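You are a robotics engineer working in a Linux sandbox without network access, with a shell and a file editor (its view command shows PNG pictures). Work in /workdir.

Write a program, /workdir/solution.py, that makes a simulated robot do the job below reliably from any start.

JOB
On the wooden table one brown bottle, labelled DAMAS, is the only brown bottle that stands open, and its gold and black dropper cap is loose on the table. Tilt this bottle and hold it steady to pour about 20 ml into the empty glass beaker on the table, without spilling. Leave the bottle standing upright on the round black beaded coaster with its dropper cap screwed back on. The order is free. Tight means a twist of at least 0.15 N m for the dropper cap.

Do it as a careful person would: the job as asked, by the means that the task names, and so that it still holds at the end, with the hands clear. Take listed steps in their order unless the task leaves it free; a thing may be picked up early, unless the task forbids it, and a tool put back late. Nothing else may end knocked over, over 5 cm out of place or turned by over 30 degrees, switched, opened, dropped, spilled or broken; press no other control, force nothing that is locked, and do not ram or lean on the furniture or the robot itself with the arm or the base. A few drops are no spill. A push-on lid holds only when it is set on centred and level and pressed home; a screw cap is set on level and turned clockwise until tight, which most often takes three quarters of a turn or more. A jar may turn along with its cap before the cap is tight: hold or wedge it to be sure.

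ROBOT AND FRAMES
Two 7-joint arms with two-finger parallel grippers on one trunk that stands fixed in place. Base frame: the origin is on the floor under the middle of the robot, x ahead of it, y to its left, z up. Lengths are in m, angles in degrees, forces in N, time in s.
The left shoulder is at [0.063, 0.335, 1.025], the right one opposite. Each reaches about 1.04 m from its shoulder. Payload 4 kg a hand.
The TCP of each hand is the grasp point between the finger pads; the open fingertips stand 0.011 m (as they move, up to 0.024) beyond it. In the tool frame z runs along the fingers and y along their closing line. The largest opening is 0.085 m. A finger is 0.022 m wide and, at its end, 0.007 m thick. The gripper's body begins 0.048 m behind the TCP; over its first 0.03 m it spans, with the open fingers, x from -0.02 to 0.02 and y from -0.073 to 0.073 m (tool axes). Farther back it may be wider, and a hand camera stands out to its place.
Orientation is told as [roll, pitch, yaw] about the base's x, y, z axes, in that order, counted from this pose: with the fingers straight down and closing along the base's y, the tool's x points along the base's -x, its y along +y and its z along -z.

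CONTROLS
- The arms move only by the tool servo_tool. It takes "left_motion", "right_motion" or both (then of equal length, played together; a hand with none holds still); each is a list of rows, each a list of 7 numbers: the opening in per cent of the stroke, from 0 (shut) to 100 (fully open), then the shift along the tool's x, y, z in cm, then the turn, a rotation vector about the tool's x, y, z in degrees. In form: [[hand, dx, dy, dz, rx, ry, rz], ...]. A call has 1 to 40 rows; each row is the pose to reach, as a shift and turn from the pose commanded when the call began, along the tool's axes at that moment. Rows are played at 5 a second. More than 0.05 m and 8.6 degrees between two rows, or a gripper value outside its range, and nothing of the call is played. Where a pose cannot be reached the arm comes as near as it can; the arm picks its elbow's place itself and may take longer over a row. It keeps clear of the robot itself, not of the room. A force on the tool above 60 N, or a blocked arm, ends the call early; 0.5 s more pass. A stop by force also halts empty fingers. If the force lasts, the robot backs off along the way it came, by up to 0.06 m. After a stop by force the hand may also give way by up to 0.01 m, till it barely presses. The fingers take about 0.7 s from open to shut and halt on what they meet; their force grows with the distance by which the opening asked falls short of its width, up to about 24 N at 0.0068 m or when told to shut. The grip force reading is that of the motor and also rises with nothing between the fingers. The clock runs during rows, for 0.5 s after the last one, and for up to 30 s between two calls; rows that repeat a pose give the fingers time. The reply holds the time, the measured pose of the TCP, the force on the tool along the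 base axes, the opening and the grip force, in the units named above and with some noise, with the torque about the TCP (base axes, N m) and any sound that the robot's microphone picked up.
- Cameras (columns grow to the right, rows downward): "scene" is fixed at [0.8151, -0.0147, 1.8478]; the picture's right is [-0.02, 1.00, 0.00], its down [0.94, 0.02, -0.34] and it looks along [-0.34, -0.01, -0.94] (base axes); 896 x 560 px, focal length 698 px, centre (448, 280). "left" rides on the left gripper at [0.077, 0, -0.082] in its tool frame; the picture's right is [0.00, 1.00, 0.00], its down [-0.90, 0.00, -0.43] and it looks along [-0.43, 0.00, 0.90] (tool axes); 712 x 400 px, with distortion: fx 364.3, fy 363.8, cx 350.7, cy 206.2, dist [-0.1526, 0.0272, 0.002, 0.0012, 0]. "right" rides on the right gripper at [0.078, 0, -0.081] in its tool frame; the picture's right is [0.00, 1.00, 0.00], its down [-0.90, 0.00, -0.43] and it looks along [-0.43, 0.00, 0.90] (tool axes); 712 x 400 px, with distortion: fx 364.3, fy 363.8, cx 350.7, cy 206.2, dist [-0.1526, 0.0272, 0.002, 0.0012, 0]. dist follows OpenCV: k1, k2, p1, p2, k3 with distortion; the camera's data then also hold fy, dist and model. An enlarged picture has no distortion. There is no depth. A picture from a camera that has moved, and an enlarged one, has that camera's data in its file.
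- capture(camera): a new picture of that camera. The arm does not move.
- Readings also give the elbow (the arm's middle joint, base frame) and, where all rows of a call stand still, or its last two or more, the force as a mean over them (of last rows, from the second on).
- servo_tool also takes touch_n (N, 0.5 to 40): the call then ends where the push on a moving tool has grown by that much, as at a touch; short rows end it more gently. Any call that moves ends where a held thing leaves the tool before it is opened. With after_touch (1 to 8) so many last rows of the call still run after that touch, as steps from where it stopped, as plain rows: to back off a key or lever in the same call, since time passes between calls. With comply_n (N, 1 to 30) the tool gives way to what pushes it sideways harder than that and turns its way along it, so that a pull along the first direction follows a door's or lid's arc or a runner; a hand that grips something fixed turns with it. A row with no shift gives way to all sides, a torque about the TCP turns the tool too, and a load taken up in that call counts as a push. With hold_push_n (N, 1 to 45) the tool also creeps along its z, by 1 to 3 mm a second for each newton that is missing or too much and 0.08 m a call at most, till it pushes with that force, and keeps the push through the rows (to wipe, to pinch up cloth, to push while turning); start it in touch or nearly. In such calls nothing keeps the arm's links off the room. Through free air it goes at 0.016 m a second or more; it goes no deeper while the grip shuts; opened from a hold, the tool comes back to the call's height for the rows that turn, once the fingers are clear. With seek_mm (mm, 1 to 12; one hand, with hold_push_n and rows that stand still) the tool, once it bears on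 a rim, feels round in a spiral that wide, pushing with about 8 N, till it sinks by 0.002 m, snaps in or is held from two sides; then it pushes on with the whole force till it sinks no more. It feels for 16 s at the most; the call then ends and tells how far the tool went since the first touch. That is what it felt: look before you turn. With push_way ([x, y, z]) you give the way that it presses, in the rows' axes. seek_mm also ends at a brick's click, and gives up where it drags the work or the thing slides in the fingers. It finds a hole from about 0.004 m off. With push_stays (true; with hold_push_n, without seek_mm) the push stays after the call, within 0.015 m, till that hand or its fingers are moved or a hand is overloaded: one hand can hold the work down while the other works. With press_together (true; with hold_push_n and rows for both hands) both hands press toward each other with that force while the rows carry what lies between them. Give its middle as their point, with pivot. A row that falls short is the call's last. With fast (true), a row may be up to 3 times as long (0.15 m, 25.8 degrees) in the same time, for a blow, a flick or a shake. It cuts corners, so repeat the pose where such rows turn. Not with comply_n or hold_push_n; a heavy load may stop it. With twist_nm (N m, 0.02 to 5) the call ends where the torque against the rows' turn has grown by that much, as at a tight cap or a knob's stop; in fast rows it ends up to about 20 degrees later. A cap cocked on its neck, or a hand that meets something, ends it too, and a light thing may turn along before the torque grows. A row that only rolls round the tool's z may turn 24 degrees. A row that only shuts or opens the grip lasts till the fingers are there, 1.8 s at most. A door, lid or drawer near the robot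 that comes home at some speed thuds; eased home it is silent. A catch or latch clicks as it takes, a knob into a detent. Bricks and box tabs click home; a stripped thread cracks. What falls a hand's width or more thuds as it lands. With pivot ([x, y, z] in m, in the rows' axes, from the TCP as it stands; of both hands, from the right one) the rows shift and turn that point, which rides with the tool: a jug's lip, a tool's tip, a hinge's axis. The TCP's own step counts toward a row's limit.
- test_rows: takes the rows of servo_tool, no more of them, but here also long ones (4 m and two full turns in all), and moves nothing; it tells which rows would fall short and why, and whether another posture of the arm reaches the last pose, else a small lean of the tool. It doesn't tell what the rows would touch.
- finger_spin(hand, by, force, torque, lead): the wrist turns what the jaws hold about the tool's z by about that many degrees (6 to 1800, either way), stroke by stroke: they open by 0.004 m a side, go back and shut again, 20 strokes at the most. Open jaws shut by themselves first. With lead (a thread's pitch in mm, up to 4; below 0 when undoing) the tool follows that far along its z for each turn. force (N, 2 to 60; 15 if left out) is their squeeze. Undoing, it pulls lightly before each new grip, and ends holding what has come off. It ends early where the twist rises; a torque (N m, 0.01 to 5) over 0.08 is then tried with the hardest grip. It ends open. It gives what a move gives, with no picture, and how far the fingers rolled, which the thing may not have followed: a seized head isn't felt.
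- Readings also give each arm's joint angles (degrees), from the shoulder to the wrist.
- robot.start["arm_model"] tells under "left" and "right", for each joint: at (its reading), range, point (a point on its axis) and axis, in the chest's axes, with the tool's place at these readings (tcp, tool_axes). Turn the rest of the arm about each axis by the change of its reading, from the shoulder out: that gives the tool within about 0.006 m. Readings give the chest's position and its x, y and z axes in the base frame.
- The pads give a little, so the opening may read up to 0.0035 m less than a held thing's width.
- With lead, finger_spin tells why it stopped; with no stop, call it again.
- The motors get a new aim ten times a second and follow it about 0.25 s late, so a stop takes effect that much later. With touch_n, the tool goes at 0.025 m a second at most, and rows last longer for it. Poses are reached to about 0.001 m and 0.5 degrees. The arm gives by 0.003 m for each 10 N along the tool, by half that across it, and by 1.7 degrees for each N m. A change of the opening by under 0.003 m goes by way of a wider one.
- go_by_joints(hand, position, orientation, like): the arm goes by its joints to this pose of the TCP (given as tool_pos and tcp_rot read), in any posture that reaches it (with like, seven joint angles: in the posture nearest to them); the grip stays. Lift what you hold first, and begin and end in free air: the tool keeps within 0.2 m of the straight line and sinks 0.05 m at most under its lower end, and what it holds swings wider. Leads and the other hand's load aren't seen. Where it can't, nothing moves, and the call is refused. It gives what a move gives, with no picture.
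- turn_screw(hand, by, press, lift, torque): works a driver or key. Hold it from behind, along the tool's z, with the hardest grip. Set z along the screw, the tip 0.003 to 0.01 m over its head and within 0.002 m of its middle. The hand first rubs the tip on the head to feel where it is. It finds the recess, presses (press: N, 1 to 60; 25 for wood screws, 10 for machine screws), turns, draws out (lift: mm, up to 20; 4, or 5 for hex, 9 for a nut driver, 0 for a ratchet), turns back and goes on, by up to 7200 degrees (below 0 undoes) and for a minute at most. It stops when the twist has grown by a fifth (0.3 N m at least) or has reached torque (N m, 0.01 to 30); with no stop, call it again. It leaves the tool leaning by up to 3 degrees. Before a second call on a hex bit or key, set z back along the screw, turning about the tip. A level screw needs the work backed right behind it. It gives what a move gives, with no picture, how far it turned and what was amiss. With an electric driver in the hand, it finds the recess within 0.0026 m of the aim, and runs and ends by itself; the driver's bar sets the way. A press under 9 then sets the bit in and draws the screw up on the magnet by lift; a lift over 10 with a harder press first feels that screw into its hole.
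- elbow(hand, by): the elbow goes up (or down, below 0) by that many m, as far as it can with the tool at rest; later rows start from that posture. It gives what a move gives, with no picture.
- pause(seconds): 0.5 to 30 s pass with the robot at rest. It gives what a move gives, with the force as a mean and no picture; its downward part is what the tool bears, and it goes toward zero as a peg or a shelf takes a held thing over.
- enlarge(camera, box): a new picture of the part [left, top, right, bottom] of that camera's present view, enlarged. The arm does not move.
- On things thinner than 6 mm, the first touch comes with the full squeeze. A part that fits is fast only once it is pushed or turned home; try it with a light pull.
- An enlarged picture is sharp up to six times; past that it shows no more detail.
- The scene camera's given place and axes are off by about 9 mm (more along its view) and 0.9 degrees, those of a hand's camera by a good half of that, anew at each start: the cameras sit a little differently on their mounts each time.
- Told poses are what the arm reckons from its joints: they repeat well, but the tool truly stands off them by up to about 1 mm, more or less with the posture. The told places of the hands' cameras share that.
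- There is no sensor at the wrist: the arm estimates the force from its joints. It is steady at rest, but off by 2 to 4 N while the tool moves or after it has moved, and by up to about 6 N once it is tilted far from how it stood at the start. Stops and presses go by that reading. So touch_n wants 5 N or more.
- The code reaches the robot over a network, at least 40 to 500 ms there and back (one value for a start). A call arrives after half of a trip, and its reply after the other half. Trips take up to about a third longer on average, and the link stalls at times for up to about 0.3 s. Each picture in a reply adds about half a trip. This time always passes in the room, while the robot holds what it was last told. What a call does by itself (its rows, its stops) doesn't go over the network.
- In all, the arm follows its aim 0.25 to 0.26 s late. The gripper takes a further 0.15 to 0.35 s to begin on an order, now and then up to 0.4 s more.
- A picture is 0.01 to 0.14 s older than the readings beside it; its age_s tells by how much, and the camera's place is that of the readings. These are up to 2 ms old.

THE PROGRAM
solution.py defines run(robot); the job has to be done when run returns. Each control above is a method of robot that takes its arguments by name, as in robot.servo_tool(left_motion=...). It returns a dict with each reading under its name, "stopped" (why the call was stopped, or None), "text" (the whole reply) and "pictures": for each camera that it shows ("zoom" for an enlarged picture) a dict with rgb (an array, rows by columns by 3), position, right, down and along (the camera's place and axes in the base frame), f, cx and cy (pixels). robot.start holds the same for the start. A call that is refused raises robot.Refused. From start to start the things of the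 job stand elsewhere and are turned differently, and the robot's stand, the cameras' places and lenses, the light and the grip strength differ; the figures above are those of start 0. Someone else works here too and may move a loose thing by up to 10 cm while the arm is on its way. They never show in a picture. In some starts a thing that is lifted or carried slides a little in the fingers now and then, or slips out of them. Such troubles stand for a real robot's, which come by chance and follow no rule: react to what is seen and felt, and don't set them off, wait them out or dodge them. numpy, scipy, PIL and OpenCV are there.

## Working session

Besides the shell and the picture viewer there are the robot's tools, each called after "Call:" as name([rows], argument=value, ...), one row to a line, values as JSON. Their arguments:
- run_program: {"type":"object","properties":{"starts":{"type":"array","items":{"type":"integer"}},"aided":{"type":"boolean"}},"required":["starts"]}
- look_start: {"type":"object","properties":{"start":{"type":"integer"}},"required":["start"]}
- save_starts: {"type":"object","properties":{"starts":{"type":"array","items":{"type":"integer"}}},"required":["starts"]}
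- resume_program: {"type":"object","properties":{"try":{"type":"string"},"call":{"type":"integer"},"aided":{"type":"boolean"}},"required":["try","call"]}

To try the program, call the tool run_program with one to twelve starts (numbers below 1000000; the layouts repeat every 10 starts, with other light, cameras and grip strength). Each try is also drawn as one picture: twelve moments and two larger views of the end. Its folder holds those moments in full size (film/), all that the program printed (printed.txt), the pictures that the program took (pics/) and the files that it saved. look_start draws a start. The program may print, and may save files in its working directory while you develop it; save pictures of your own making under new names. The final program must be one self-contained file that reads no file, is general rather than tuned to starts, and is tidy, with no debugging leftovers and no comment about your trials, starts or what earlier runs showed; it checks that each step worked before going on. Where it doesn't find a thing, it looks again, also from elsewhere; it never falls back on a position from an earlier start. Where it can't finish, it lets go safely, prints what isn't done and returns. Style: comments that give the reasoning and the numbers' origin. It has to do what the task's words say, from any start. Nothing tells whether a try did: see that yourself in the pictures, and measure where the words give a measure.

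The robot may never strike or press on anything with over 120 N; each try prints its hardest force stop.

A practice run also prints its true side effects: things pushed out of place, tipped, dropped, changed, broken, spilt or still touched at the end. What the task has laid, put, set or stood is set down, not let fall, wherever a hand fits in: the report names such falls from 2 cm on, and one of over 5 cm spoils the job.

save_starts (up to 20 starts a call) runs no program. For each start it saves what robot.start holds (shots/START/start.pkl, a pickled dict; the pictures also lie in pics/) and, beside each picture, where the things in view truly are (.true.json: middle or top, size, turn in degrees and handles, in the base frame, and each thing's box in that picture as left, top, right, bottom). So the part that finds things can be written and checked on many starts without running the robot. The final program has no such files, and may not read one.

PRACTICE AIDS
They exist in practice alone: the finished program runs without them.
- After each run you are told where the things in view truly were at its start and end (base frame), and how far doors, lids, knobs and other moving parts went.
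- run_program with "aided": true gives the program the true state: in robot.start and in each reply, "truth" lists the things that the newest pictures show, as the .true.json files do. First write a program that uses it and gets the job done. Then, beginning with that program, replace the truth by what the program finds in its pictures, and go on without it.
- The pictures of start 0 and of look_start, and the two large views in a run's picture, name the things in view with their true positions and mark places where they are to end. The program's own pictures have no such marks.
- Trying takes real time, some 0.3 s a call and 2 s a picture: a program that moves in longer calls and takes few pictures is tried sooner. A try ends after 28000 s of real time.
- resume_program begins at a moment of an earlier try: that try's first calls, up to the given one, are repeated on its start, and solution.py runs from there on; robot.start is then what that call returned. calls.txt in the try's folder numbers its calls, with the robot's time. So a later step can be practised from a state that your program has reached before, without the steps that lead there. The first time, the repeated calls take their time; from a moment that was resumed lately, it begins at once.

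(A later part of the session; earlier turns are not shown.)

```bash
cd /workdir/dev/src; cat 60_bench.py 70_gauge.py
```

```text
# ---------------------------------------------------------------- the table

TRIES = 4
# The least match in a plan that counts as found.
LEAST_MATCH = {"bottle": 0.55, "capped bottle": 0.5, "beaker": 0.3, "coaster": 0.6, "cap": 0.45}

# Two postures of the left arm: its hand's axes and the joint angles from which the moves that
# follow stay inside the joints' ranges. The camera is on top in the first, underneath in the second.
LOOKOUT = (attitude(-25, 48), [-65, 45, -134, 88, 58, 85, -28])
WATCH = (attitude(-55, 45, 180), [7, -8, 13, 89, -20, 63, -124])


def points_of(name, pose):
    return pose.carry(np.vstack([cloud for cloud, _ in SHAPES[name]]))


def best_fit(fits, least):
    """Of fits from ever wider searches the nearest, unless a wider one is clearly better.

    None if less than the share least of its outline lies on edges.
    """
    best, share = None, -1
    for pose, support in fits:
        if support.mean() > share + 0.05:
            best, share = pose, support.mean()
    return best if share > least else None


class Bench:
    """The two hands, what is known of the table, and the ways to look and move over it."""

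    def __init__(self, robot):
        self.robot = robot
        readings = dict(robot.start)
        self.left, self.right = Hand(robot, "left", readings), Hand(robot, "right", readings)
        self.table = 0.94           # a first guess; the first close look at the bottle measures it
        self.scene_error = None     # what that same look adds to the scene camera's places
        self.things = {}

    def hand_points(self):
        return np.vstack([hand.pose.carry(hand.bulk()) for hand in (self.left, self.right)])

    def raise_left(self, posture, y=0.28):
        """Takes the left hand high before the table, where its arm is free to change its posture."""
        left, (axes, joints) = self.left, posture
        goal = Pose([0.50, y, self.table + 0.32], axes)
        self.travel(left, goal @ Pose(axes=turn(Z, -left.twist_to(axes))))
        left.change_posture(goal, joints)

    def look_down(self, y=0.28):
        """A plan of the table from the left hand's camera."""
        self.raise_left(LOOKOUT, y)
        return Overhead(self.left.view(), self.table)

    def note(self, plan, names, error=0.0):
        """Takes the places of these things from a plan; returns those that it doesn't show."""
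        missing = []
        for name in names:
            pose, match = plan.find(name, self.hand_points())
            if match > LEAST_MATCH[name]:
                self.things[name] = pose + error
            else:
                missing.append(name)
        return missing

    def survey(self, *names):
        """Finds things from above: with the scene camera, and else with the left hand's."""
        picture = self.robot.capture(camera="scene")["pictures"]["scene"]
        error = np.zeros(3) if self.scene_error is None else self.scene_error
        names = self.note(Overhead(View(picture), self.table), names, error)
        for y in (0.28, 0.1):
            if names and not self.left.holds:
                names = self.note(self.look_down(y), names)
        if names:
            raise Unfinished(f"can't find the {' and the '.join(names)}")

    def sight(self, hand, name, sharp=False):
        """Measures a thing on the table with a hand's camera; false if it isn't seen.

        With sharp, an enlarged picture settles the last millimetre.
        """
        view, shape = hand.view(), SHAPES[name]
        swing = 16 if name == "cap" else 0
        least = 0.25 if name == "coaster" else 0.32     # its beads leave the outline ragged
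        # First within the scene camera's error, then as far as someone may have moved it.
        pose = best_fit([fit(view, shape, self.things[name], reach, (X, Y), Z, swing)
                         for reach in (0.01, 0.035, 0.12)], least)
        if pose is None:
            return False
        if sharp:
            view = hand.close_up(view, points_of(name, pose))
            pose, _ = refine(view, shape, pose, (X, Y), [Z] if swing else [])
        if self.scene_error is None:
            pose, _ = refine(view, shape, pose, (X, Y, Z), reaches=(6, 5, 4, 3, 2, 2))
            self.scene_error = (pose.at - self.things[name].at) * [1, 1, 0]
            shift = self.scene_error + (pose.at[2] - self.table) * Z
            self.things = {other: place + shift for other, place in self.things.items()}
            self.table = pose.at[2]
        self.things[name] = pose
        return True

    def check_load(self):
        """Measures with the right camera how the bottle sits in that hand; false if it isn't seen."""
        right = self.right
        view, tool = right.view(), right.pose
        expected = tool @ right.load
        # Between two flat pads it can only slide along them, by 50 mm at most before it is out.
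        pose = best_fit([fit(view, SHAPES[right.holds], expected, reach, tool.axes.T[[0, 2]], loose=True)
                         for reach in (0.003, 0.02, 0.05)], 0.2)
        # A change within the fit's own scatter of 3 mm would only make the hand twitch.
        if pose is not None and np.linalg.norm(pose.at - expected.at) > 0.003:
            right.load = tool.inverse() @ pose
        return pose is not None

    def inspect(self):
        """Follows a small slide of the bottle, and raises Slipped for one that spoils the grip."""
        right = self.right
        right.feel()
        if not self.check_load() or np.linalg.norm(right.load.at - right.first_load.at) > 0.012:
            raise Slipped(right)

    def clearance(self, hand, poses, spare=(), emptied=False):
        """The least gap between a hand with its load and the table or the things on it."""
        bulk = hand.bulk(emptied)
        points = np.vstack([pose.carry(bulk) for pose in poses])
        gap = points[:, 2].min() - self.table
        for name, pose in self.things.items():
            if name in (*spare, self.left.holds, self.right.holds):
                continue
            radius, top = POSTS[name]
            for along in (0.015, -0.015, -0.05, -0.085) if name == "cap" else (0,):
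                side = np.linalg.norm(points[:, :2] - pose.carry(along * Z)[:2], axis=1) - radius
                gap = min(gap, np.maximum(side, points[:, 2] - pose.at[2] - top).min())
        return gap

    def travel(self, hand, goal, pace=BRISK):
        """Goes to a pose on the lowest way that keeps 20 mm from everything, or as much as its ends do."""
        start = hand.pose
        need = min(0.02, self.clearance(hand, [start, goal]) - 0.002)
        for top in min(start.at[2], goal.at[2]) + np.arange(0, 0.25, 0.025):
            stops = [pose + max(top - pose.at[2], 0) * Z for pose in (start, goal)]
            if self.clearance(hand, route(start, [*stops, goal], CAREFUL)) > need:
                break
        # A load needs more room below, since it may slide down on the way.
        hand.go(*(stop + (0.015 if hand.holds else 0) * Z for stop in stops), goal, pace=pace)

    def choose(self, hand, ways, spare=()):
        """Of several ways (lists of poses), best liked first, the first with room and reach enough."""
        def merit(way):
            return min(self.clearance(hand, way, spare), *(hand.slack(pose) for pose in way), 0.018)

        return max(ways, key=lambda way: round(merit(way), 3))

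    def close_in(self, hand, name, plan, sharp=False, pace=BRISK):
        """Takes a hand toward a thing and looks at it on the way, since it may be moved meanwhile.

        plan() gives the poses to look from and, last, the goal. Returns the goal as the last look
        has placed it.
        """
        for _ in range(TRIES):
            *stations, goal = [self.things[name].inverse() @ pose for pose in plan()]
            for station in stations:
                expected = self.things[name]
                self.travel(hand, expected @ station, pace)
                if not self.sight(hand, name, sharp and station is stations[-1]):
                    hand.go(hand.pose.backed(0.05) + 0.05 * Z)
                    self.survey(name)
                    break
                if apart(expected.at, self.things[name].at) > (0.01 if station is stations[-1] else 0.04):
                    break
            else:
                return self.things[name] @ goal
        raise Unfinished(f"can't get a steady look at the {name}")


# ---------------------------------------------------------------- gauges

# The glass shows by thin dark lines: one up each wall and one round the foot (radii, height; m).
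WALL_LINE, FOOT_LINE, FOOT_HEIGHT = 0.0231, 0.0235, 0.001
BORE, BEAKER_FLOOR = 0.0239, 0.0015     # inner radius by the spacing of the scale, and floor


def log_colours(view, points):
    return np.log(view.sample(view.pixels(points), 0.7) + 5)


def dark_line(profile, span):
    """How much darker each place of a profile is than those span entries to either side."""
    padded = np.pad(profile, span, mode="edge")
    return np.minimum(padded[:-2 * span], padded[2 * span:]) - profile


def arc(radius, heading, spread):
    return radius * np.array([bearing(heading + angle) for angle in np.linspace(-spread, spread, 41)])


def locate_glass(view, guess):
    """The beaker's foot, from a close side view of it, up to 12 mm from a guess; or None."""
    eye = view.camera.at
    side = bearing(heading_of(guess - eye) + 90)
    across, heights = np.arange(-0.042, 0.042, 0.0001), np.arange(0.010, 0.036, 0.0005)
    # The median over the height keeps upright lines and drops wood grain and things behind.
    colours = log_colours(view, guess + np.outer(across, side) + heights[:, None, None] * Z)
    grey, blue = (np.median(np.gradient(tone, axis=1), axis=0)
                  for tone in (colours.mean(-1), colours[..., 2] - colours[..., 0]))
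    line = np.maximum(dark_line(np.cumsum(grey), 7), 0)
    edge, unrest = (np.convolve(np.hypot(grey, 2 * blue), np.ones(span), "same") for span in (11, 31))
    # The glass ends in an edge 2 mm outside each wall line, and beyond that the picture is calm.
    # The edge counts by itself too, since drops or a reflection may hide the line.
    walls = [np.sqrt((line + 0.1) * np.roll(edge, 19 * way)) - np.roll(unrest, 43 * way) for way in (1, -1)]
    scales = (across - across[:, None]) / (2 * WALL_LINE)
    pairs = np.where(np.abs(scales - 1) < 0.07, walls[0][:, None] + walls[1], -1)
    first, second = np.unravel_index(pairs.argmax(), pairs.shape)
    if min(walls[0][first], walls[1][second]) < 0.05:
        return None
    # The walls' spacing gives the distance, and then the foot's line gives the height.
    foot = eye + (guess + (across[first] + across[second]) / 2 * side - eye) / scales[first, second]
    foot[2] = guess[2]
    lifts = np.arange(-0.006, 0.006, 0.0001)
    tone = log_colours(view, foot + arc(FOOT_LINE, heading_of(eye - foot), 60) + lifts[:, None, None] * Z)
    return foot + (lifts[dark_line(tone.mean(axis=(1, 2)), 7).argmax()] - FOOT_HEIGHT) * Z


class Level:
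    """Reads the beaker's contents in close side views, against a view of it while it was empty."""

    HEIGHTS = np.arange(0.002, 0.028, 0.0001)

    def __init__(self):
        self.foot, self.eye, self.wet = None, None, False
        self.dry_tint, self.background = 0.0, 0.0

    def aim(self, view, foot):
        if self.wet:
            # Liquid hides the line that gives the foot's height, so that height stays as it was.
            self.background *= max(apart(foot, self.foot), apart(view.camera.at, self.eye)) < 0.005
            self.foot = np.append(foot[:2], self.foot[2])
        else:
            self.foot, self.eye = foot, view.camera.at
            self.dry_tint = self.floor_tint(view)
            # Edges of things behind the glass are discounted; the floor's own stands for no liquid.
            self.background = np.maximum(self.edges(view), 0) * (self.HEIGHTS > 0.0045)

    def floor_tint(self, view):
        """How blue the beaker's floor looks: a puddle is bluer than wood, a shadow only darker."""
        rings = np.array([arc(radius, 0, 180) for radius in np.arange(0.002, 0.018, 0.001)])
        colours = log_colours(view, self.foot + 0.003 * Z + rings)
        return (colours[..., 2] - colours[..., 0]).mean()

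    def edges(self, view):
        """How much each height looks like the near and the far edge of a surface.

        The near edge is dark above and light below, the far edge bluer below than above. The
        clips keep the printed scale and drops on the wall from outvoting a whole arc.
        """
        facing, lifts = heading_of(view.camera.at - self.foot), self.HEIGHTS[:, None, None] * Z
        front, back = (log_colours(view, self.foot + arc(BORE, heading, 50) + lifts)
                       for heading in (facing, facing + 180))
        grey, blue = front.mean(-1), cv2.blur(back[..., 2] - back[..., 0], (1, 13))
        return np.array([np.pad(np.clip(grey[:-6] - grey[6:], -0.3, 0.3).mean(axis=1), 3),
                         np.pad(np.clip(blue[:-20] - blue[20:], -0.15, 0.15).mean(axis=1), 10, mode="edge")])

    def read(self, view):
        """Millilitres, and whether they are at rest; only then is the near edge crisp."""
        near, far = self.edges(view) - self.background
        best = np.where(far > 0.025, near + 1.5 * far, 0).argmax()
        calm = min(near[best], 2 * far[best]) > 0.15
        millilitres = 1e6 * np.pi * BORE ** 2 * (self.HEIGHTS[best] - BEAKER_FLOOR)
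        # The first drops turn the floor 3 % bluer; the bare floor itself reads up to 3 ml.
        self.wet = self.wet or self.floor_tint(view) > self.dry_tint + 0.025 or (calm and millilitres > 5)
        return (float(millilitres), calm) if self.wet else (0.0, True)


def hanging_cap(view, guess):
    """The held cap's pose, from a close side view; None if its bulb isn't within 12 mm of a guess.

    The fingers hide the collar. The dark bulb gives the place, and the faint tube the swing about it.
    """
    ahead = bearing(heading_of(guess.at - view.camera.at))
    side = np.cross(Z, ahead)
    cap, support = fit(view, [BULB], guess, 0.012, (side, Z))
    if support[0] < 0.4:
        return None
    bulb, swings = cap.carry(0.022 * Z), np.arange(-15, 15.1, 0.2)
    tube = cap.carry(np.outer(np.linspace(-0.032, -0.087, 56), Z))
    tubes = np.array([(tube - bulb) @ turn(ahead, swing).T + bulb for swing in swings])
    steps = []
    for way in (side, -side):
        inside, outside = (log_colours(view, tubes + (TUBE_RADIUS + gap) * way) for gap in (-0.0007, 0.0007))
        steps.append((inside - outside).reshape(len(swings), 7, 8, 3).mean(axis=2))
    # Each stretch of the tube differs from both its sides in the same sense, as no single edge does.
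    band = np.minimum(np.abs(np.median([*steps, 0 * steps[0]], axis=0)), 0.06).max(axis=2).mean(axis=1)
    # In doubt the smaller swing is the likelier one.
    score = np.convolve(band, np.ones(3) / 3, "same") - 0.0007 * np.abs(swings)
    return cap.turned(turn(ahead, swings[score.argmax()]), bulb)


def tube_offset(view, bottle):
    """How far the cap's tube stands off the middle of the neck, across this view.

    In the dark mouth, 13 mm wide, the tube shows as a pale band of half that width, whatever lies
    behind the bottle.
    """
    bottle, _ = refine(view, [NECK, SHOULDER], bottle, (X, Y, Z))
    mouth = bottle.carry(BOTTLE_HEIGHT * Z)
    ahead = bearing(heading_of(mouth - view.camera.at))
    side, across = np.cross(Z, ahead), np.arange(-0.006, 0.006, 0.0001)
    points = mouth + np.outer(across, side) + np.linspace(-0.003, 0.003, 13)[:, None, None] * ahead
    tone = np.median(log_colours(view, points).mean(-1), axis=0)
    tone = np.minimum(tone, np.percentile(tone, 70))    # no glint may outshine the tube
    offsets = across[np.abs(across) < 0.004]
    bands = np.abs(across - offsets[:, None]) < TUBE_RADIUS
    match = (bands - bands.mean(axis=1, keepdims=True)) @ tone / bands.std(axis=1)
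    return offsets[match.argmax()] * side


def collar_height(view, bottle):
    """Height over the bottle's foot of a cap that sits on its neck; infinite if none is seen."""
    bottle, _ = refine(view, [SHOULDER, LABEL], bottle, (X, Y, Z))
    ahead = bearing(heading_of(bottle.at - view.camera.at))
    cap, support = fit(view, [BULB, FLANGE, COLLAR], bottle @ Pose(TIGHT * Z), 0.012,
                       (np.cross(Z, ahead), Z), ahead, 8)
    return (bottle.inverse() @ cap).at[2] if support.mean() > 0.35 else np.inf
```

```bash
cd /workdir/dev/src; cat 80_job.py | head -260
```

```text
# ---------------------------------------------------------------- the job

WANTED_ML = 20.0
ENOUGH_ML = 18.9    # the smallest move that the joints make adds about 2 ml
# Near level, a degree of tilt frees a wedge 41 mm wide and 100 mm long, 75 mm from the lip.
ML_PER_DEGREE = 5.5
DRY_TILT = 68       # the liquid stands well below the shoulder, so nothing flows yet
# The hands' headings at the bottle while it is capped, square to each other.
CAPPING, STEADYING = -35, 55
HOVER = 0.025       # over the place where the bottle is to stand, and so over the coaster's rim
TUBE_CLEAR = BOTTLE_HEIGHT + TUBE_LENGTH + 0.02     # a height of the collar with the tube over the neck


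class Moved(Exception):
    """The beaker isn't where it was."""


def about(liked, spread):
    """Headings up to spread from the liked one, nearest first."""
    return sorted(range(liked - spread, liked + spread + 1, 10), key=lambda heading: abs(heading - liked))


class Job(Bench):
    """The right hand handles the bottle; the left one watches the pour and handles the cap."""

    def __init__(self, robot):
        super().__init__(robot)
        self.bottle = "bottle"      # its name among the shapes, which changes once it is capped
        self.grip_heading = 0       # the right hand's heading when it last took the bottle
        self.watch = None           # the left camera's view of the beaker
        self.level = Level()
        self.tilt, self.poured = float(DRY_TILT), 0.0
        self.cap_on_neck = False

    def prepare(self):
        right = self.right
        for hand in (self.left, right):
            if hand.reading("width") < STROKE - 0.001 or not hand.calibrate(
                    self.robot.start["pictures"][hand.name]):
                hand.open_to(STROKE)
                hand.calibrate(hand.call("capture", camera=hand.name)["pictures"][hand.name])
        self.survey("bottle", "beaker", "coaster", "cap")
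        # The wrist must bend the other way to hold the hand level, which takes a move by joints.
        rest = self.resting_pose()
        right.roll_for(rest.axes)
        right.go(Pose(rest.at + [-0.08, 0, 0.04], attitude(30, 55)))
        right.change_posture(rest, [0, 5, 0, 127, 48, -34, -35])

    def resting_pose(self):
        """Where the right hand waits: above all things, and out of the left hand's way."""
        return Pose([0.58, -0.16, self.table + 0.22], attitude(30, 15))

    def look_again(self, *names):
        """Takes both hands out of the scene camera's way and finds these things anew."""
        self.raise_left(LOOKOUT)
        self.right.go(self.right.pose + 0.04 * Z, pace=CAREFUL)
        self.travel(self.right, self.resting_pose(), CAREFUL)
        self.survey(*names)

    # ------------------------------------------------------------ the bottle

    def take_bottle(self, liked, low=False):
        """Grips the bottle from the side.

        Tipped by 15 degrees the hand's motor block passes over the coaster. The low grip is for
        capping: it keeps the hand's camera under the other hand's knuckles.
        """
        right, name = self.right, self.bottle
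        height, pitch, short = (0.062, 6, 0.004) if low else (0.067, 15, 0.0)

        def plan():
            goals = [Pose(self.things[name].at + height * Z, attitude(heading, pitch)).backed(short)
                     for heading in about(liked, 10 if low else 40)]
            return self.choose(right, [[goal.backed(0.13) + 0.02 * Z, goal.backed(0.065), goal]
                                       for goal in goals], spare=[name])

        for _ in range(TRIES):
            right.open_to(STROKE)
            right.go(self.close_in(right, name, plan), pace=SLOW)
            if right.grasp(name, self.things[name]) and self.check_load():
                self.grip_heading, right.first_load = heading_of(right.pose.axes[:, 2]), right.load
                return
            self.release_bottle()
        raise Unfinished("can't get hold of the bottle")

    def release_bottle(self):
        right = self.right
        if right.holds:
            # The pictures tell its height less well than what it stands on does.
            self.things[self.bottle].at[:2] = (right.pose @ right.load).at[:2]
        right.open_to(STROKE)
        right.go(right.pose.backed(0.07), pace=CAREFUL)

    def bottle_at(self, foot, heading):
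        """The right hand's pose that has the bottle upright with its foot there."""
        inside = self.right.load.inverse()
        return Pose(foot, turn(Z, heading - heading_of(inside.axes[:, 2]))) @ inside

    def bottle_height(self):
        """Of its foot, in the right hand, over the table."""
        return (self.right.pose @ self.right.load).at[2] - self.table

    def lift_bottle(self):
        """Has the bottle in the right hand, higher than the coaster, and makes sure of the grip."""
        right = self.right
        if not right.holds:
            self.take_bottle(30)
        if self.bottle_height() < 0.03:
            right.go(right.pose + 0.04 * Z, pace=SLOW)
        self.inspect()

    def stand_bottle(self, foot, heading):
        """Sinks the bottle onto a place by touch, and lets go only if it is borne at that height."""
        right, over = self.right, foot + HOVER * Z
        self.travel(right, self.bottle_at(over, heading), CAREFUL)
        if not self.check_load():
            raise Slipped(right)
        right.go(self.bottle_at(over, heading), pace=SLOW)
        # The coaster's floor is 7 mm over the table and 14 mm under its rim.
        if not right.press_down(HOVER + 0.015) or abs(self.table + self.bottle_height() - foot[2]) > 0.006:
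            right.go(self.bottle_at(over, heading), pace=SLOW)
            return False
        self.things[self.bottle] = Pose(foot)
        self.release_bottle()
        seen = self.sight(right, self.bottle)
        right.go(right.pose.backed(0.03) + 0.1 * Z)
        if not (seen or self.sight(self.left, self.bottle)):
            raise Unfinished("the bottle isn't standing where it was set")
        return True

    # ------------------------------------------------------------ pouring

    def pouring_pose(self, heading, tilt):
        """The bottle leans to the hand's left, with its lip 8 mm short of the beaker's middle.

        Level, the lip is 25 mm over the rim and the bottle's belly 10 mm. While the bottle is
        steeper, the lip stays higher and farther back, or the lower finger would meet the glass.
        """
        spout, steep = bearing(heading + 90), np.cos(np.radians(tilt))
        lip = (self.things["beaker"].at - (0.008 + 0.1 * max(steep - 0.3, 0)) * spout
               + (BEAKER_HEIGHT + 0.025 + BOTTLE_HEIGHT * max(steep - 0.15, 0)) * Z)
        upright = self.bottle_at(-BOTTLE_HEIGHT * Z - NECK_RADIUS * spout, heading)
        return Pose(lip, turn(bearing(heading), -tilt)) @ upright

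    def pouring_way(self):
        """From upright beside the beaker, and higher than its rim, to level over it."""
        beaker = self.things["beaker"].at
        ways = [[self.bottle_at(beaker - 0.085 * bearing(heading + 90) + 0.085 * Z, heading),
                 *(self.pouring_pose(heading, tilt) for tilt in (45, 65, 90))] for heading in about(0, 40)]
        return self.choose(self.right, ways, spare=["beaker"])

    def watching_pose(self, liked):
        """The left camera, under its hand, looks 20 degrees down at the beaker."""
        eye = self.things["beaker"].at + 0.11 * Z
        return self.choose(self.left, [[self.left.looking_from(eye - 0.27 * bearing(side), attitude(side, 45, 180))]
                                       for side in about(liked, 20)])[0]

    def beaker_picture(self, leeway):
        """A close-up of the beaker's lower half and the place of its foot, unless it has gone."""
        beaker = self.things["beaker"]
        # Falling drops may spoil one picture.
        for _ in range(2):
            view = self.left.close_up(self.watch, beaker.carry(lathe((-2, 30), (30, 30))))
            foot = locate_glass(view, beaker.at)
            if foot is not None and apart(foot, beaker.at) < leeway:
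                return view, foot
        raise Moved

    def sight_beaker(self):
        self.watch = self.left.view()
        for leeway in (0.025, 0.005):
            view, foot = self.beaker_picture(leeway)
            self.things["beaker"] = Pose([*foot[:2], self.table])
        self.level.aim(view, foot)

    def read_level(self):
        """Waits up to 15 s for the liquid to come to rest, since its waves read too high."""
        levels = []
        for _ in range(6):
            level, calm = self.level.read(self.beaker_picture(0.006)[0])
            # A puddle never shows a crisp edge.
            if calm or self.poured <= level < WANTED_ML / 4:
                return level
            levels.append(level)
            self.left.call("pause", seconds=2.5)
        return float(np.median(levels[-3:]))

    def fill(self, heading):
        """Tilts the bottle by small steps and holds it steady after each, till the beaker has enough."""
        right = self.right
        right.go(*(self.pouring_pose(heading, tilt) for tilt in (45, 57, DRY_TILT)), pace=CAREFUL)
        for _ in range(60):
            self.inspect()
            self.poured = self.read_level()
            if self.poured > ENOUGH_ML:
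                return
            # The joints stick and then catch up, so a step starts from the measured tilt and aims
            # at little more than half of what is missing. While the bottle is steep its surface is
            # short and a degree gives less, so steps may be longer.
            tilt = angle_between((right.pose @ right.load).axes[:, 2], Z)
            step = np.clip(0.6 * (WANTED_ML - self.poured) / ML_PER_DEGREE, 0.2, 1.1)
            self.tilt = max(self.tilt, float(tilt))
            if tilt > 115:
                break
            # After a break it goes on a little short of where it was.
            tilt = max(tilt + step * (1 + 0.25 * max(82 - tilt, 0)), self.tilt - 1.5)
            right.go(self.pouring_pose(heading, tilt), pace=(0.005, 0.8), rest=6)
        raise Unfinished("the bottle has run dry")

    def pour(self):
        left, right = self.left, self.right
        # The left camera faces the bottle's mouth; each new attempt gives it another background.
        for side in (-55, -45, -62, -38):
            self.raise_left(WATCH)
            self.lift_bottle()
            waiting = self.pouring_way()[0]
            heading = round(heading_of(waiting.axes[:, 2]))
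            right.go(right.pose + max(0.085 - self.bottle_height(), 0) * Z, pace=CAREFUL, rest=0)
            self.travel(right, waiting, CAREFUL)
            self.travel(left, self.watching_pose(heading + side))
            try:
                self.sight_beaker()
                self.inspect()
                try:
                    self.fill(heading)
                finally:
                    right.go(*(self.pouring_pose(heading, tilt) for tilt in (DRY_TILT, 57, 45)), waiting,
                             pace=CAREFUL)
                self.poured = self.read_level()
                if self.poured > ENOUGH_ML - 1:
                    print(f"The beaker holds about {self.poured:.0f} ml.")
                    return
            except Moved:
                self.look_again("beaker")
        raise Unfinished(f"the pour doesn't get past {self.poured:.0f} ml")

    # ------------------------------------------------------------ capping

    def capping_place(self, plan):
        """Bare table where both hands have room, and the left one reaches the cap from above."""
        cap = self.things["cap"]
        places = plan.open_places(BOTTLE_RADIUS + 0.018)
        # The left hand's knuckles need 0.11 m to either side of the lying cap.
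        places = places[np.abs((places - cap.at) @ np.cross(cap.axes[:, 2], Z)) > 0.11]
        for place in sorted(places, key=lambda place: apart(place, [0.57, 0.25]))[:400]:
            above = Pose(place + 0.16 * Z, attitude(CAPPING, 90))
            steady = Pose(place + 0.075 * Z, attitude(STEADYING, 6))
            if self.left.slack(above) > 0.02 and self.clearance(
                    self.right, [steady.backed(0.1), steady], emptied=True) > 0.004:
                return place
        raise Unfinished("no room on the table to cap the bottle")

    def park_bottle(self):
        self.lift_bottle()
        for _ in range(TRIES):
            plan = self.look_down()
            self.note(plan, ["cap", "coaster"])
            standing = self.stand_bottle(self.capping_place(plan), STEADYING)
            self.travel(self.right, self.resting_pose(), BRISK if standing else CAREFUL)
            if standing:
```

```bash
cd /workdir/dev/src; cat 80_job.py | tail -n +261; cat 90_run.py
```

```text
                return
        raise Unfinished("can't stand the bottle on the table")

    def take_cap(self):
        """Grips the collar from the bulb's side, 50 degrees below level, 7 mm from the fingertips.

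        Rolled over, that grip holds the tube upright in full view of the hand's camera.
        """
        left = self.left

        def plan():
            cap = self.things["cap"]
            goal = Pose(cap.at, attitude(heading_of(-cap.axes[:, 2]), 50)).backed(0.0165)
            return [goal.backed(0.11), goal.backed(0.045), goal]

        for _ in range(TRIES):
            left.open_to(0.06)
            left.roll_for(plan()[0].axes)
            left.go(self.close_in(left, "cap", plan, sharp=True), pace=SLOW)
            if left.grasp("cap", self.things["cap"]):
                left.go(left.pose + 0.03 * Z, pace=SLOW)
                return
            left.open_to(0.06)
            left.go(left.pose.backed(0.07))
        raise Unfinished("can't get hold of the cap")

    def cap_at(self, height, back=0.0):
        """The left hand's pose that has the cap upright, its collar this far over the bottle's foot."""
        inside = self.left.load.inverse()
        collar = self.things["bottle"].at + height * Z - back * bearing(CAPPING)
        return Pose(collar, turn(Z, CAPPING - heading_of(inside.axes[:, 2]))) @ inside

    def measure_cap(self):
        """Hangs the cap over the bottle, where the right camera sees it from the side.

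        The left camera looks along the pads, and can hardly tell how it sits between them.
        """
        left, right = self.left, self.right
        left.go(self.cap_at(TUBE_CLEAR + 0.02), pace=CAREFUL)
        # Looking 37 degrees down it has the table behind the pale tube.
        eye = self.things["bottle"].at + 0.38 * Z - 0.2 * bearing(STEADYING)
        self.travel(right, right.looking_from(eye, attitude(STEADYING, 12)))
        left.feel()
        guess = left.pose @ left.load
        cap = hanging_cap(right.close_up(right.view(), guess.carry(lathe((-105, 20), (40, 20)))), guess)
        if cap is None:
            raise Slipped(left)
        left.load = left.pose.inverse() @ cap

    def centre_cap(self):
        """The collar finds the thread only within 2 mm; each camera is that sure only across its view."""
        left, right = self.left, self.right
        for _ in range(TRIES):
            offset = (tube_offset(right.view(), right.pose @ right.load)
                      + tube_offset(left.view(), self.things["bottle"]))
            if np.linalg.norm(offset) < 0.001:
                return
            left.go(left.pose + -offset, pace=SLOW)

    def fit_cap(self):
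        left = self.left
        if self.cap_on_neck:
            return
        self.take_cap()
        self.raise_left(LOOKOUT)
        left.roll_for(self.cap_at(TUBE_CLEAR).axes)
        for _ in range(TRIES):
            self.measure_cap()
            # From farther back the left camera has the bottle in view.
            left.go(self.cap_at(TUBE_CLEAR, 0.09), pace=CAREFUL)
            self.take_bottle(STEADYING, low=True)
            self.sight(left, "bottle", sharp=True)
            left.go(self.cap_at(TUBE_CLEAR), self.cap_at(TUBE_CLEAR - 0.01), pace=CAREFUL)
            # 28 mm short of its seat the collar still leaves the mouth in view.
            if not left.follow(route(left.pose, [self.cap_at(SEATED + 0.028)], (0.005, 3)), touch_n=TOUCH):
                self.centre_cap()
                # On the neck's rim it would stand 12 mm higher.
                if left.press_down(0.036) and (left.pose @ left.load).at[2] - self.table < SEATED + 0.005:
                    left.open_to(0.06)
                    self.cap_on_neck = True
                    del self.things["cap"]
                    return
            left.go(self.cap_at(TUBE_CLEAR + 0.02), pace=SLOW)
            self.release_bottle()
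        raise Unfinished("the cap doesn't go onto the neck")

    def screw_cap(self):
        """The right hand keeps the bottle from turning, and its camera sees whether the cap is home."""
        left, right = self.left, self.right
        # From above, the fingertips end level with the collar's lower edge, clear of the shoulder.
        collar = Pose(self.things["bottle"].at + (SEATED + 0.0135) * Z, attitude(CAPPING, 90, 110))
        self.travel(left, Pose(collar.at + 0.004 * Z, attitude(CAPPING, 72, 180)), CAREFUL)
        for _ in range(TRIES):
            left.go(collar + 0.004 * Z, collar, pace=CAREFUL)
            # Twice the twist that is asked for; the thread's pitch is 2.5 mm.
            spin = left.call("finger_spin", hand="left", by=900, force=24, torque=0.3, lead=2.5)
            left.open_to(STROKE)
            left.go(left.pose + 0.03 * Z, pace=CAREFUL)
            twisted = "twist" in (spin["stopped"] or "")
            if twisted and collar_height(right.view(), right.pose @ right.load) < TIGHT + 0.0017:
                self.bottle = right.holds = "capped bottle"
                self.things[self.bottle] = self.things.pop("bottle")
                return
            left.roll_for(collar.axes)
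            if twisted:
                # Stiff but not home: it sits askew, and turning it back lets it find the thread.
                left.go(collar, pace=CAREFUL)
                left.call("finger_spin", hand="left", by=-abs(spin["fingers rolled"]) - 90, force=24, lead=-2.5)
                left.open_to(STROKE)
                left.roll_for(collar.axes)
        raise Unfinished("the cap doesn't screw down")

    # ------------------------------------------------------------ the coaster

    def shelve_bottle(self):
        left, right = self.left, self.right
        self.note(self.look_down(0.12), ["coaster", "beaker"])
        for _ in range(TRIES):
            self.lift_bottle()
            expected = self.things["coaster"].at
            foot = expected + COASTER_FLOOR * Z
            ways = [[self.bottle_at(foot + HOVER * Z, heading), self.bottle_at(foot, heading),
                     self.bottle_at(foot, heading).backed(0.07)] for heading in about(40, 40)]
            hover = self.choose(right, ways, spare=["coaster"])[0]
            self.travel(right, hover, CAREFUL)
            if not self.sight(left, "coaster"):
                self.look_again("coaster")
            elif apart(expected, self.things["coaster"].at) < 0.012 and self.stand_bottle(
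                    self.things["coaster"].at + COASTER_FLOOR * Z, heading_of(hover.axes[:, 2])):
                self.sight(left, "coaster")
                # The coaster's flat floor is 14 mm wider all round than the bottle.
                if apart(self.things["coaster"].at, self.things[self.bottle].at) < 0.014:
                    return
        raise Unfinished("can't stand the bottle in the middle of the coaster")

    # ------------------------------------------------------------ mishaps

    def put_bottle_back(self):
        """Sets it down where it last stood; from 60 mm up, since it may hang lower than is known."""
        right, foot = self.right, self.things[self.bottle].at
        if apart((right.pose @ right.load).at, foot) > 0.02:
            if np.linalg.norm(self.left.pose.at - foot) < 0.3:
                self.raise_left(LOOKOUT)
            right.go(right.pose + 0.04 * Z, pace=SLOW, rest=0)
            self.travel(right, self.bottle_at(foot + 0.06 * Z, self.grip_heading), CAREFUL)
        # The second push makes sure that the first didn't end on noise in the force.
        for _ in range(2):
            right.press_down(self.bottle_height() + 0.02)
        self.release_bottle()

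    def put_cap_back(self):
        """Lays it where it last lay, once the tube is out of the neck and the other hand away."""
        left, right = self.left, self.right
        lying = self.things["cap"] @ left.load.inverse()
        if abs(left.twist_to(lying.axes)) > 90:
            left.go(left.pose + max(self.table + TUBE_CLEAR + 0.03 - left.pose.at[2], 0) * Z, pace=SLOW)
            left.go(left.pose + -0.05 * bearing(CAPPING), pace=CAREFUL)
            self.free_right_hand()
            left.roll_for(lying.axes)
        self.travel(left, lying + 0.04 * Z, CAREFUL)
        left.press_down(0.05)
        left.open_to(0.06)
        left.go(left.pose.backed(0.07), pace=CAREFUL)

    def free_right_hand(self):
        if self.right.holds:
            self.put_bottle_back()
            self.travel(self.right, self.resting_pose())

    def recover(self, hand):
        """After a slip: what is still in the fingers is put back, and what has fallen is looked for."""
        name, right = hand.holds, self.right
        # The narrowest part that the fingers could still hold is the tube, 6.6 mm wide.
        if hand.reading("width") > 0.003:
            return self.put_cap_back() if name == "cap" else self.put_bottle_back()
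        hand.open_to(STROKE)
        hand.go(hand.pose.backed(0.07) + 0.02 * Z, pace=CAREFUL)
        if name == "cap":
            if right.holds and collar_height(right.view(), right.pose @ right.load) < SEATED + 0.005:
                self.cap_on_neck = True
                del self.things["cap"]
                return
            self.free_right_hand()
        self.look_again(name)

    def persist(self, step):
        """Does a step, and begins it anew after a slip."""
        slip = None
        for _ in range(TRIES + 1):
            try:
                if slip:
                    self.recover(slip.hand)
                return step()
            except Slipped as error:
                print(f"Trying again, as {error}.")
                slip = error
        raise Unfinished(str(slip))

    def let_go(self):
        """Leaves both hands empty, without letting anything fall."""
        for hand, put_back in ((self.left, self.put_cap_back), (self.right, self.put_bottle_back)):
            if hand.holds:
                hand.grip_width = 0.0
                try:
                    put_back()
                except (Unfinished, self.robot.Refused):
                    hand.press_down(hand.pose.at[2] - self.table)
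                    hand.open_to(STROKE)


def run(robot):
    job = Job(robot)
    steps = [("finding the things", job.prepare), ("pouring", job.pour),
             ("standing the bottle down", job.park_bottle), ("setting the cap on", job.fit_cap),
             ("screwing it tight", job.screw_cap), ("standing the bottle on the coaster", job.shelve_bottle)]
    while steps:
        try:
            job.persist(steps[0][1])
        except (Unfinished, robot.Refused) as error:
            print(f"Not done: {', '.join(name for name, _ in steps)}. The reason: {error}.")
            job.let_go()
            return
        del steps[0]
    print("Done: the bottle stands capped on the coaster.")
```

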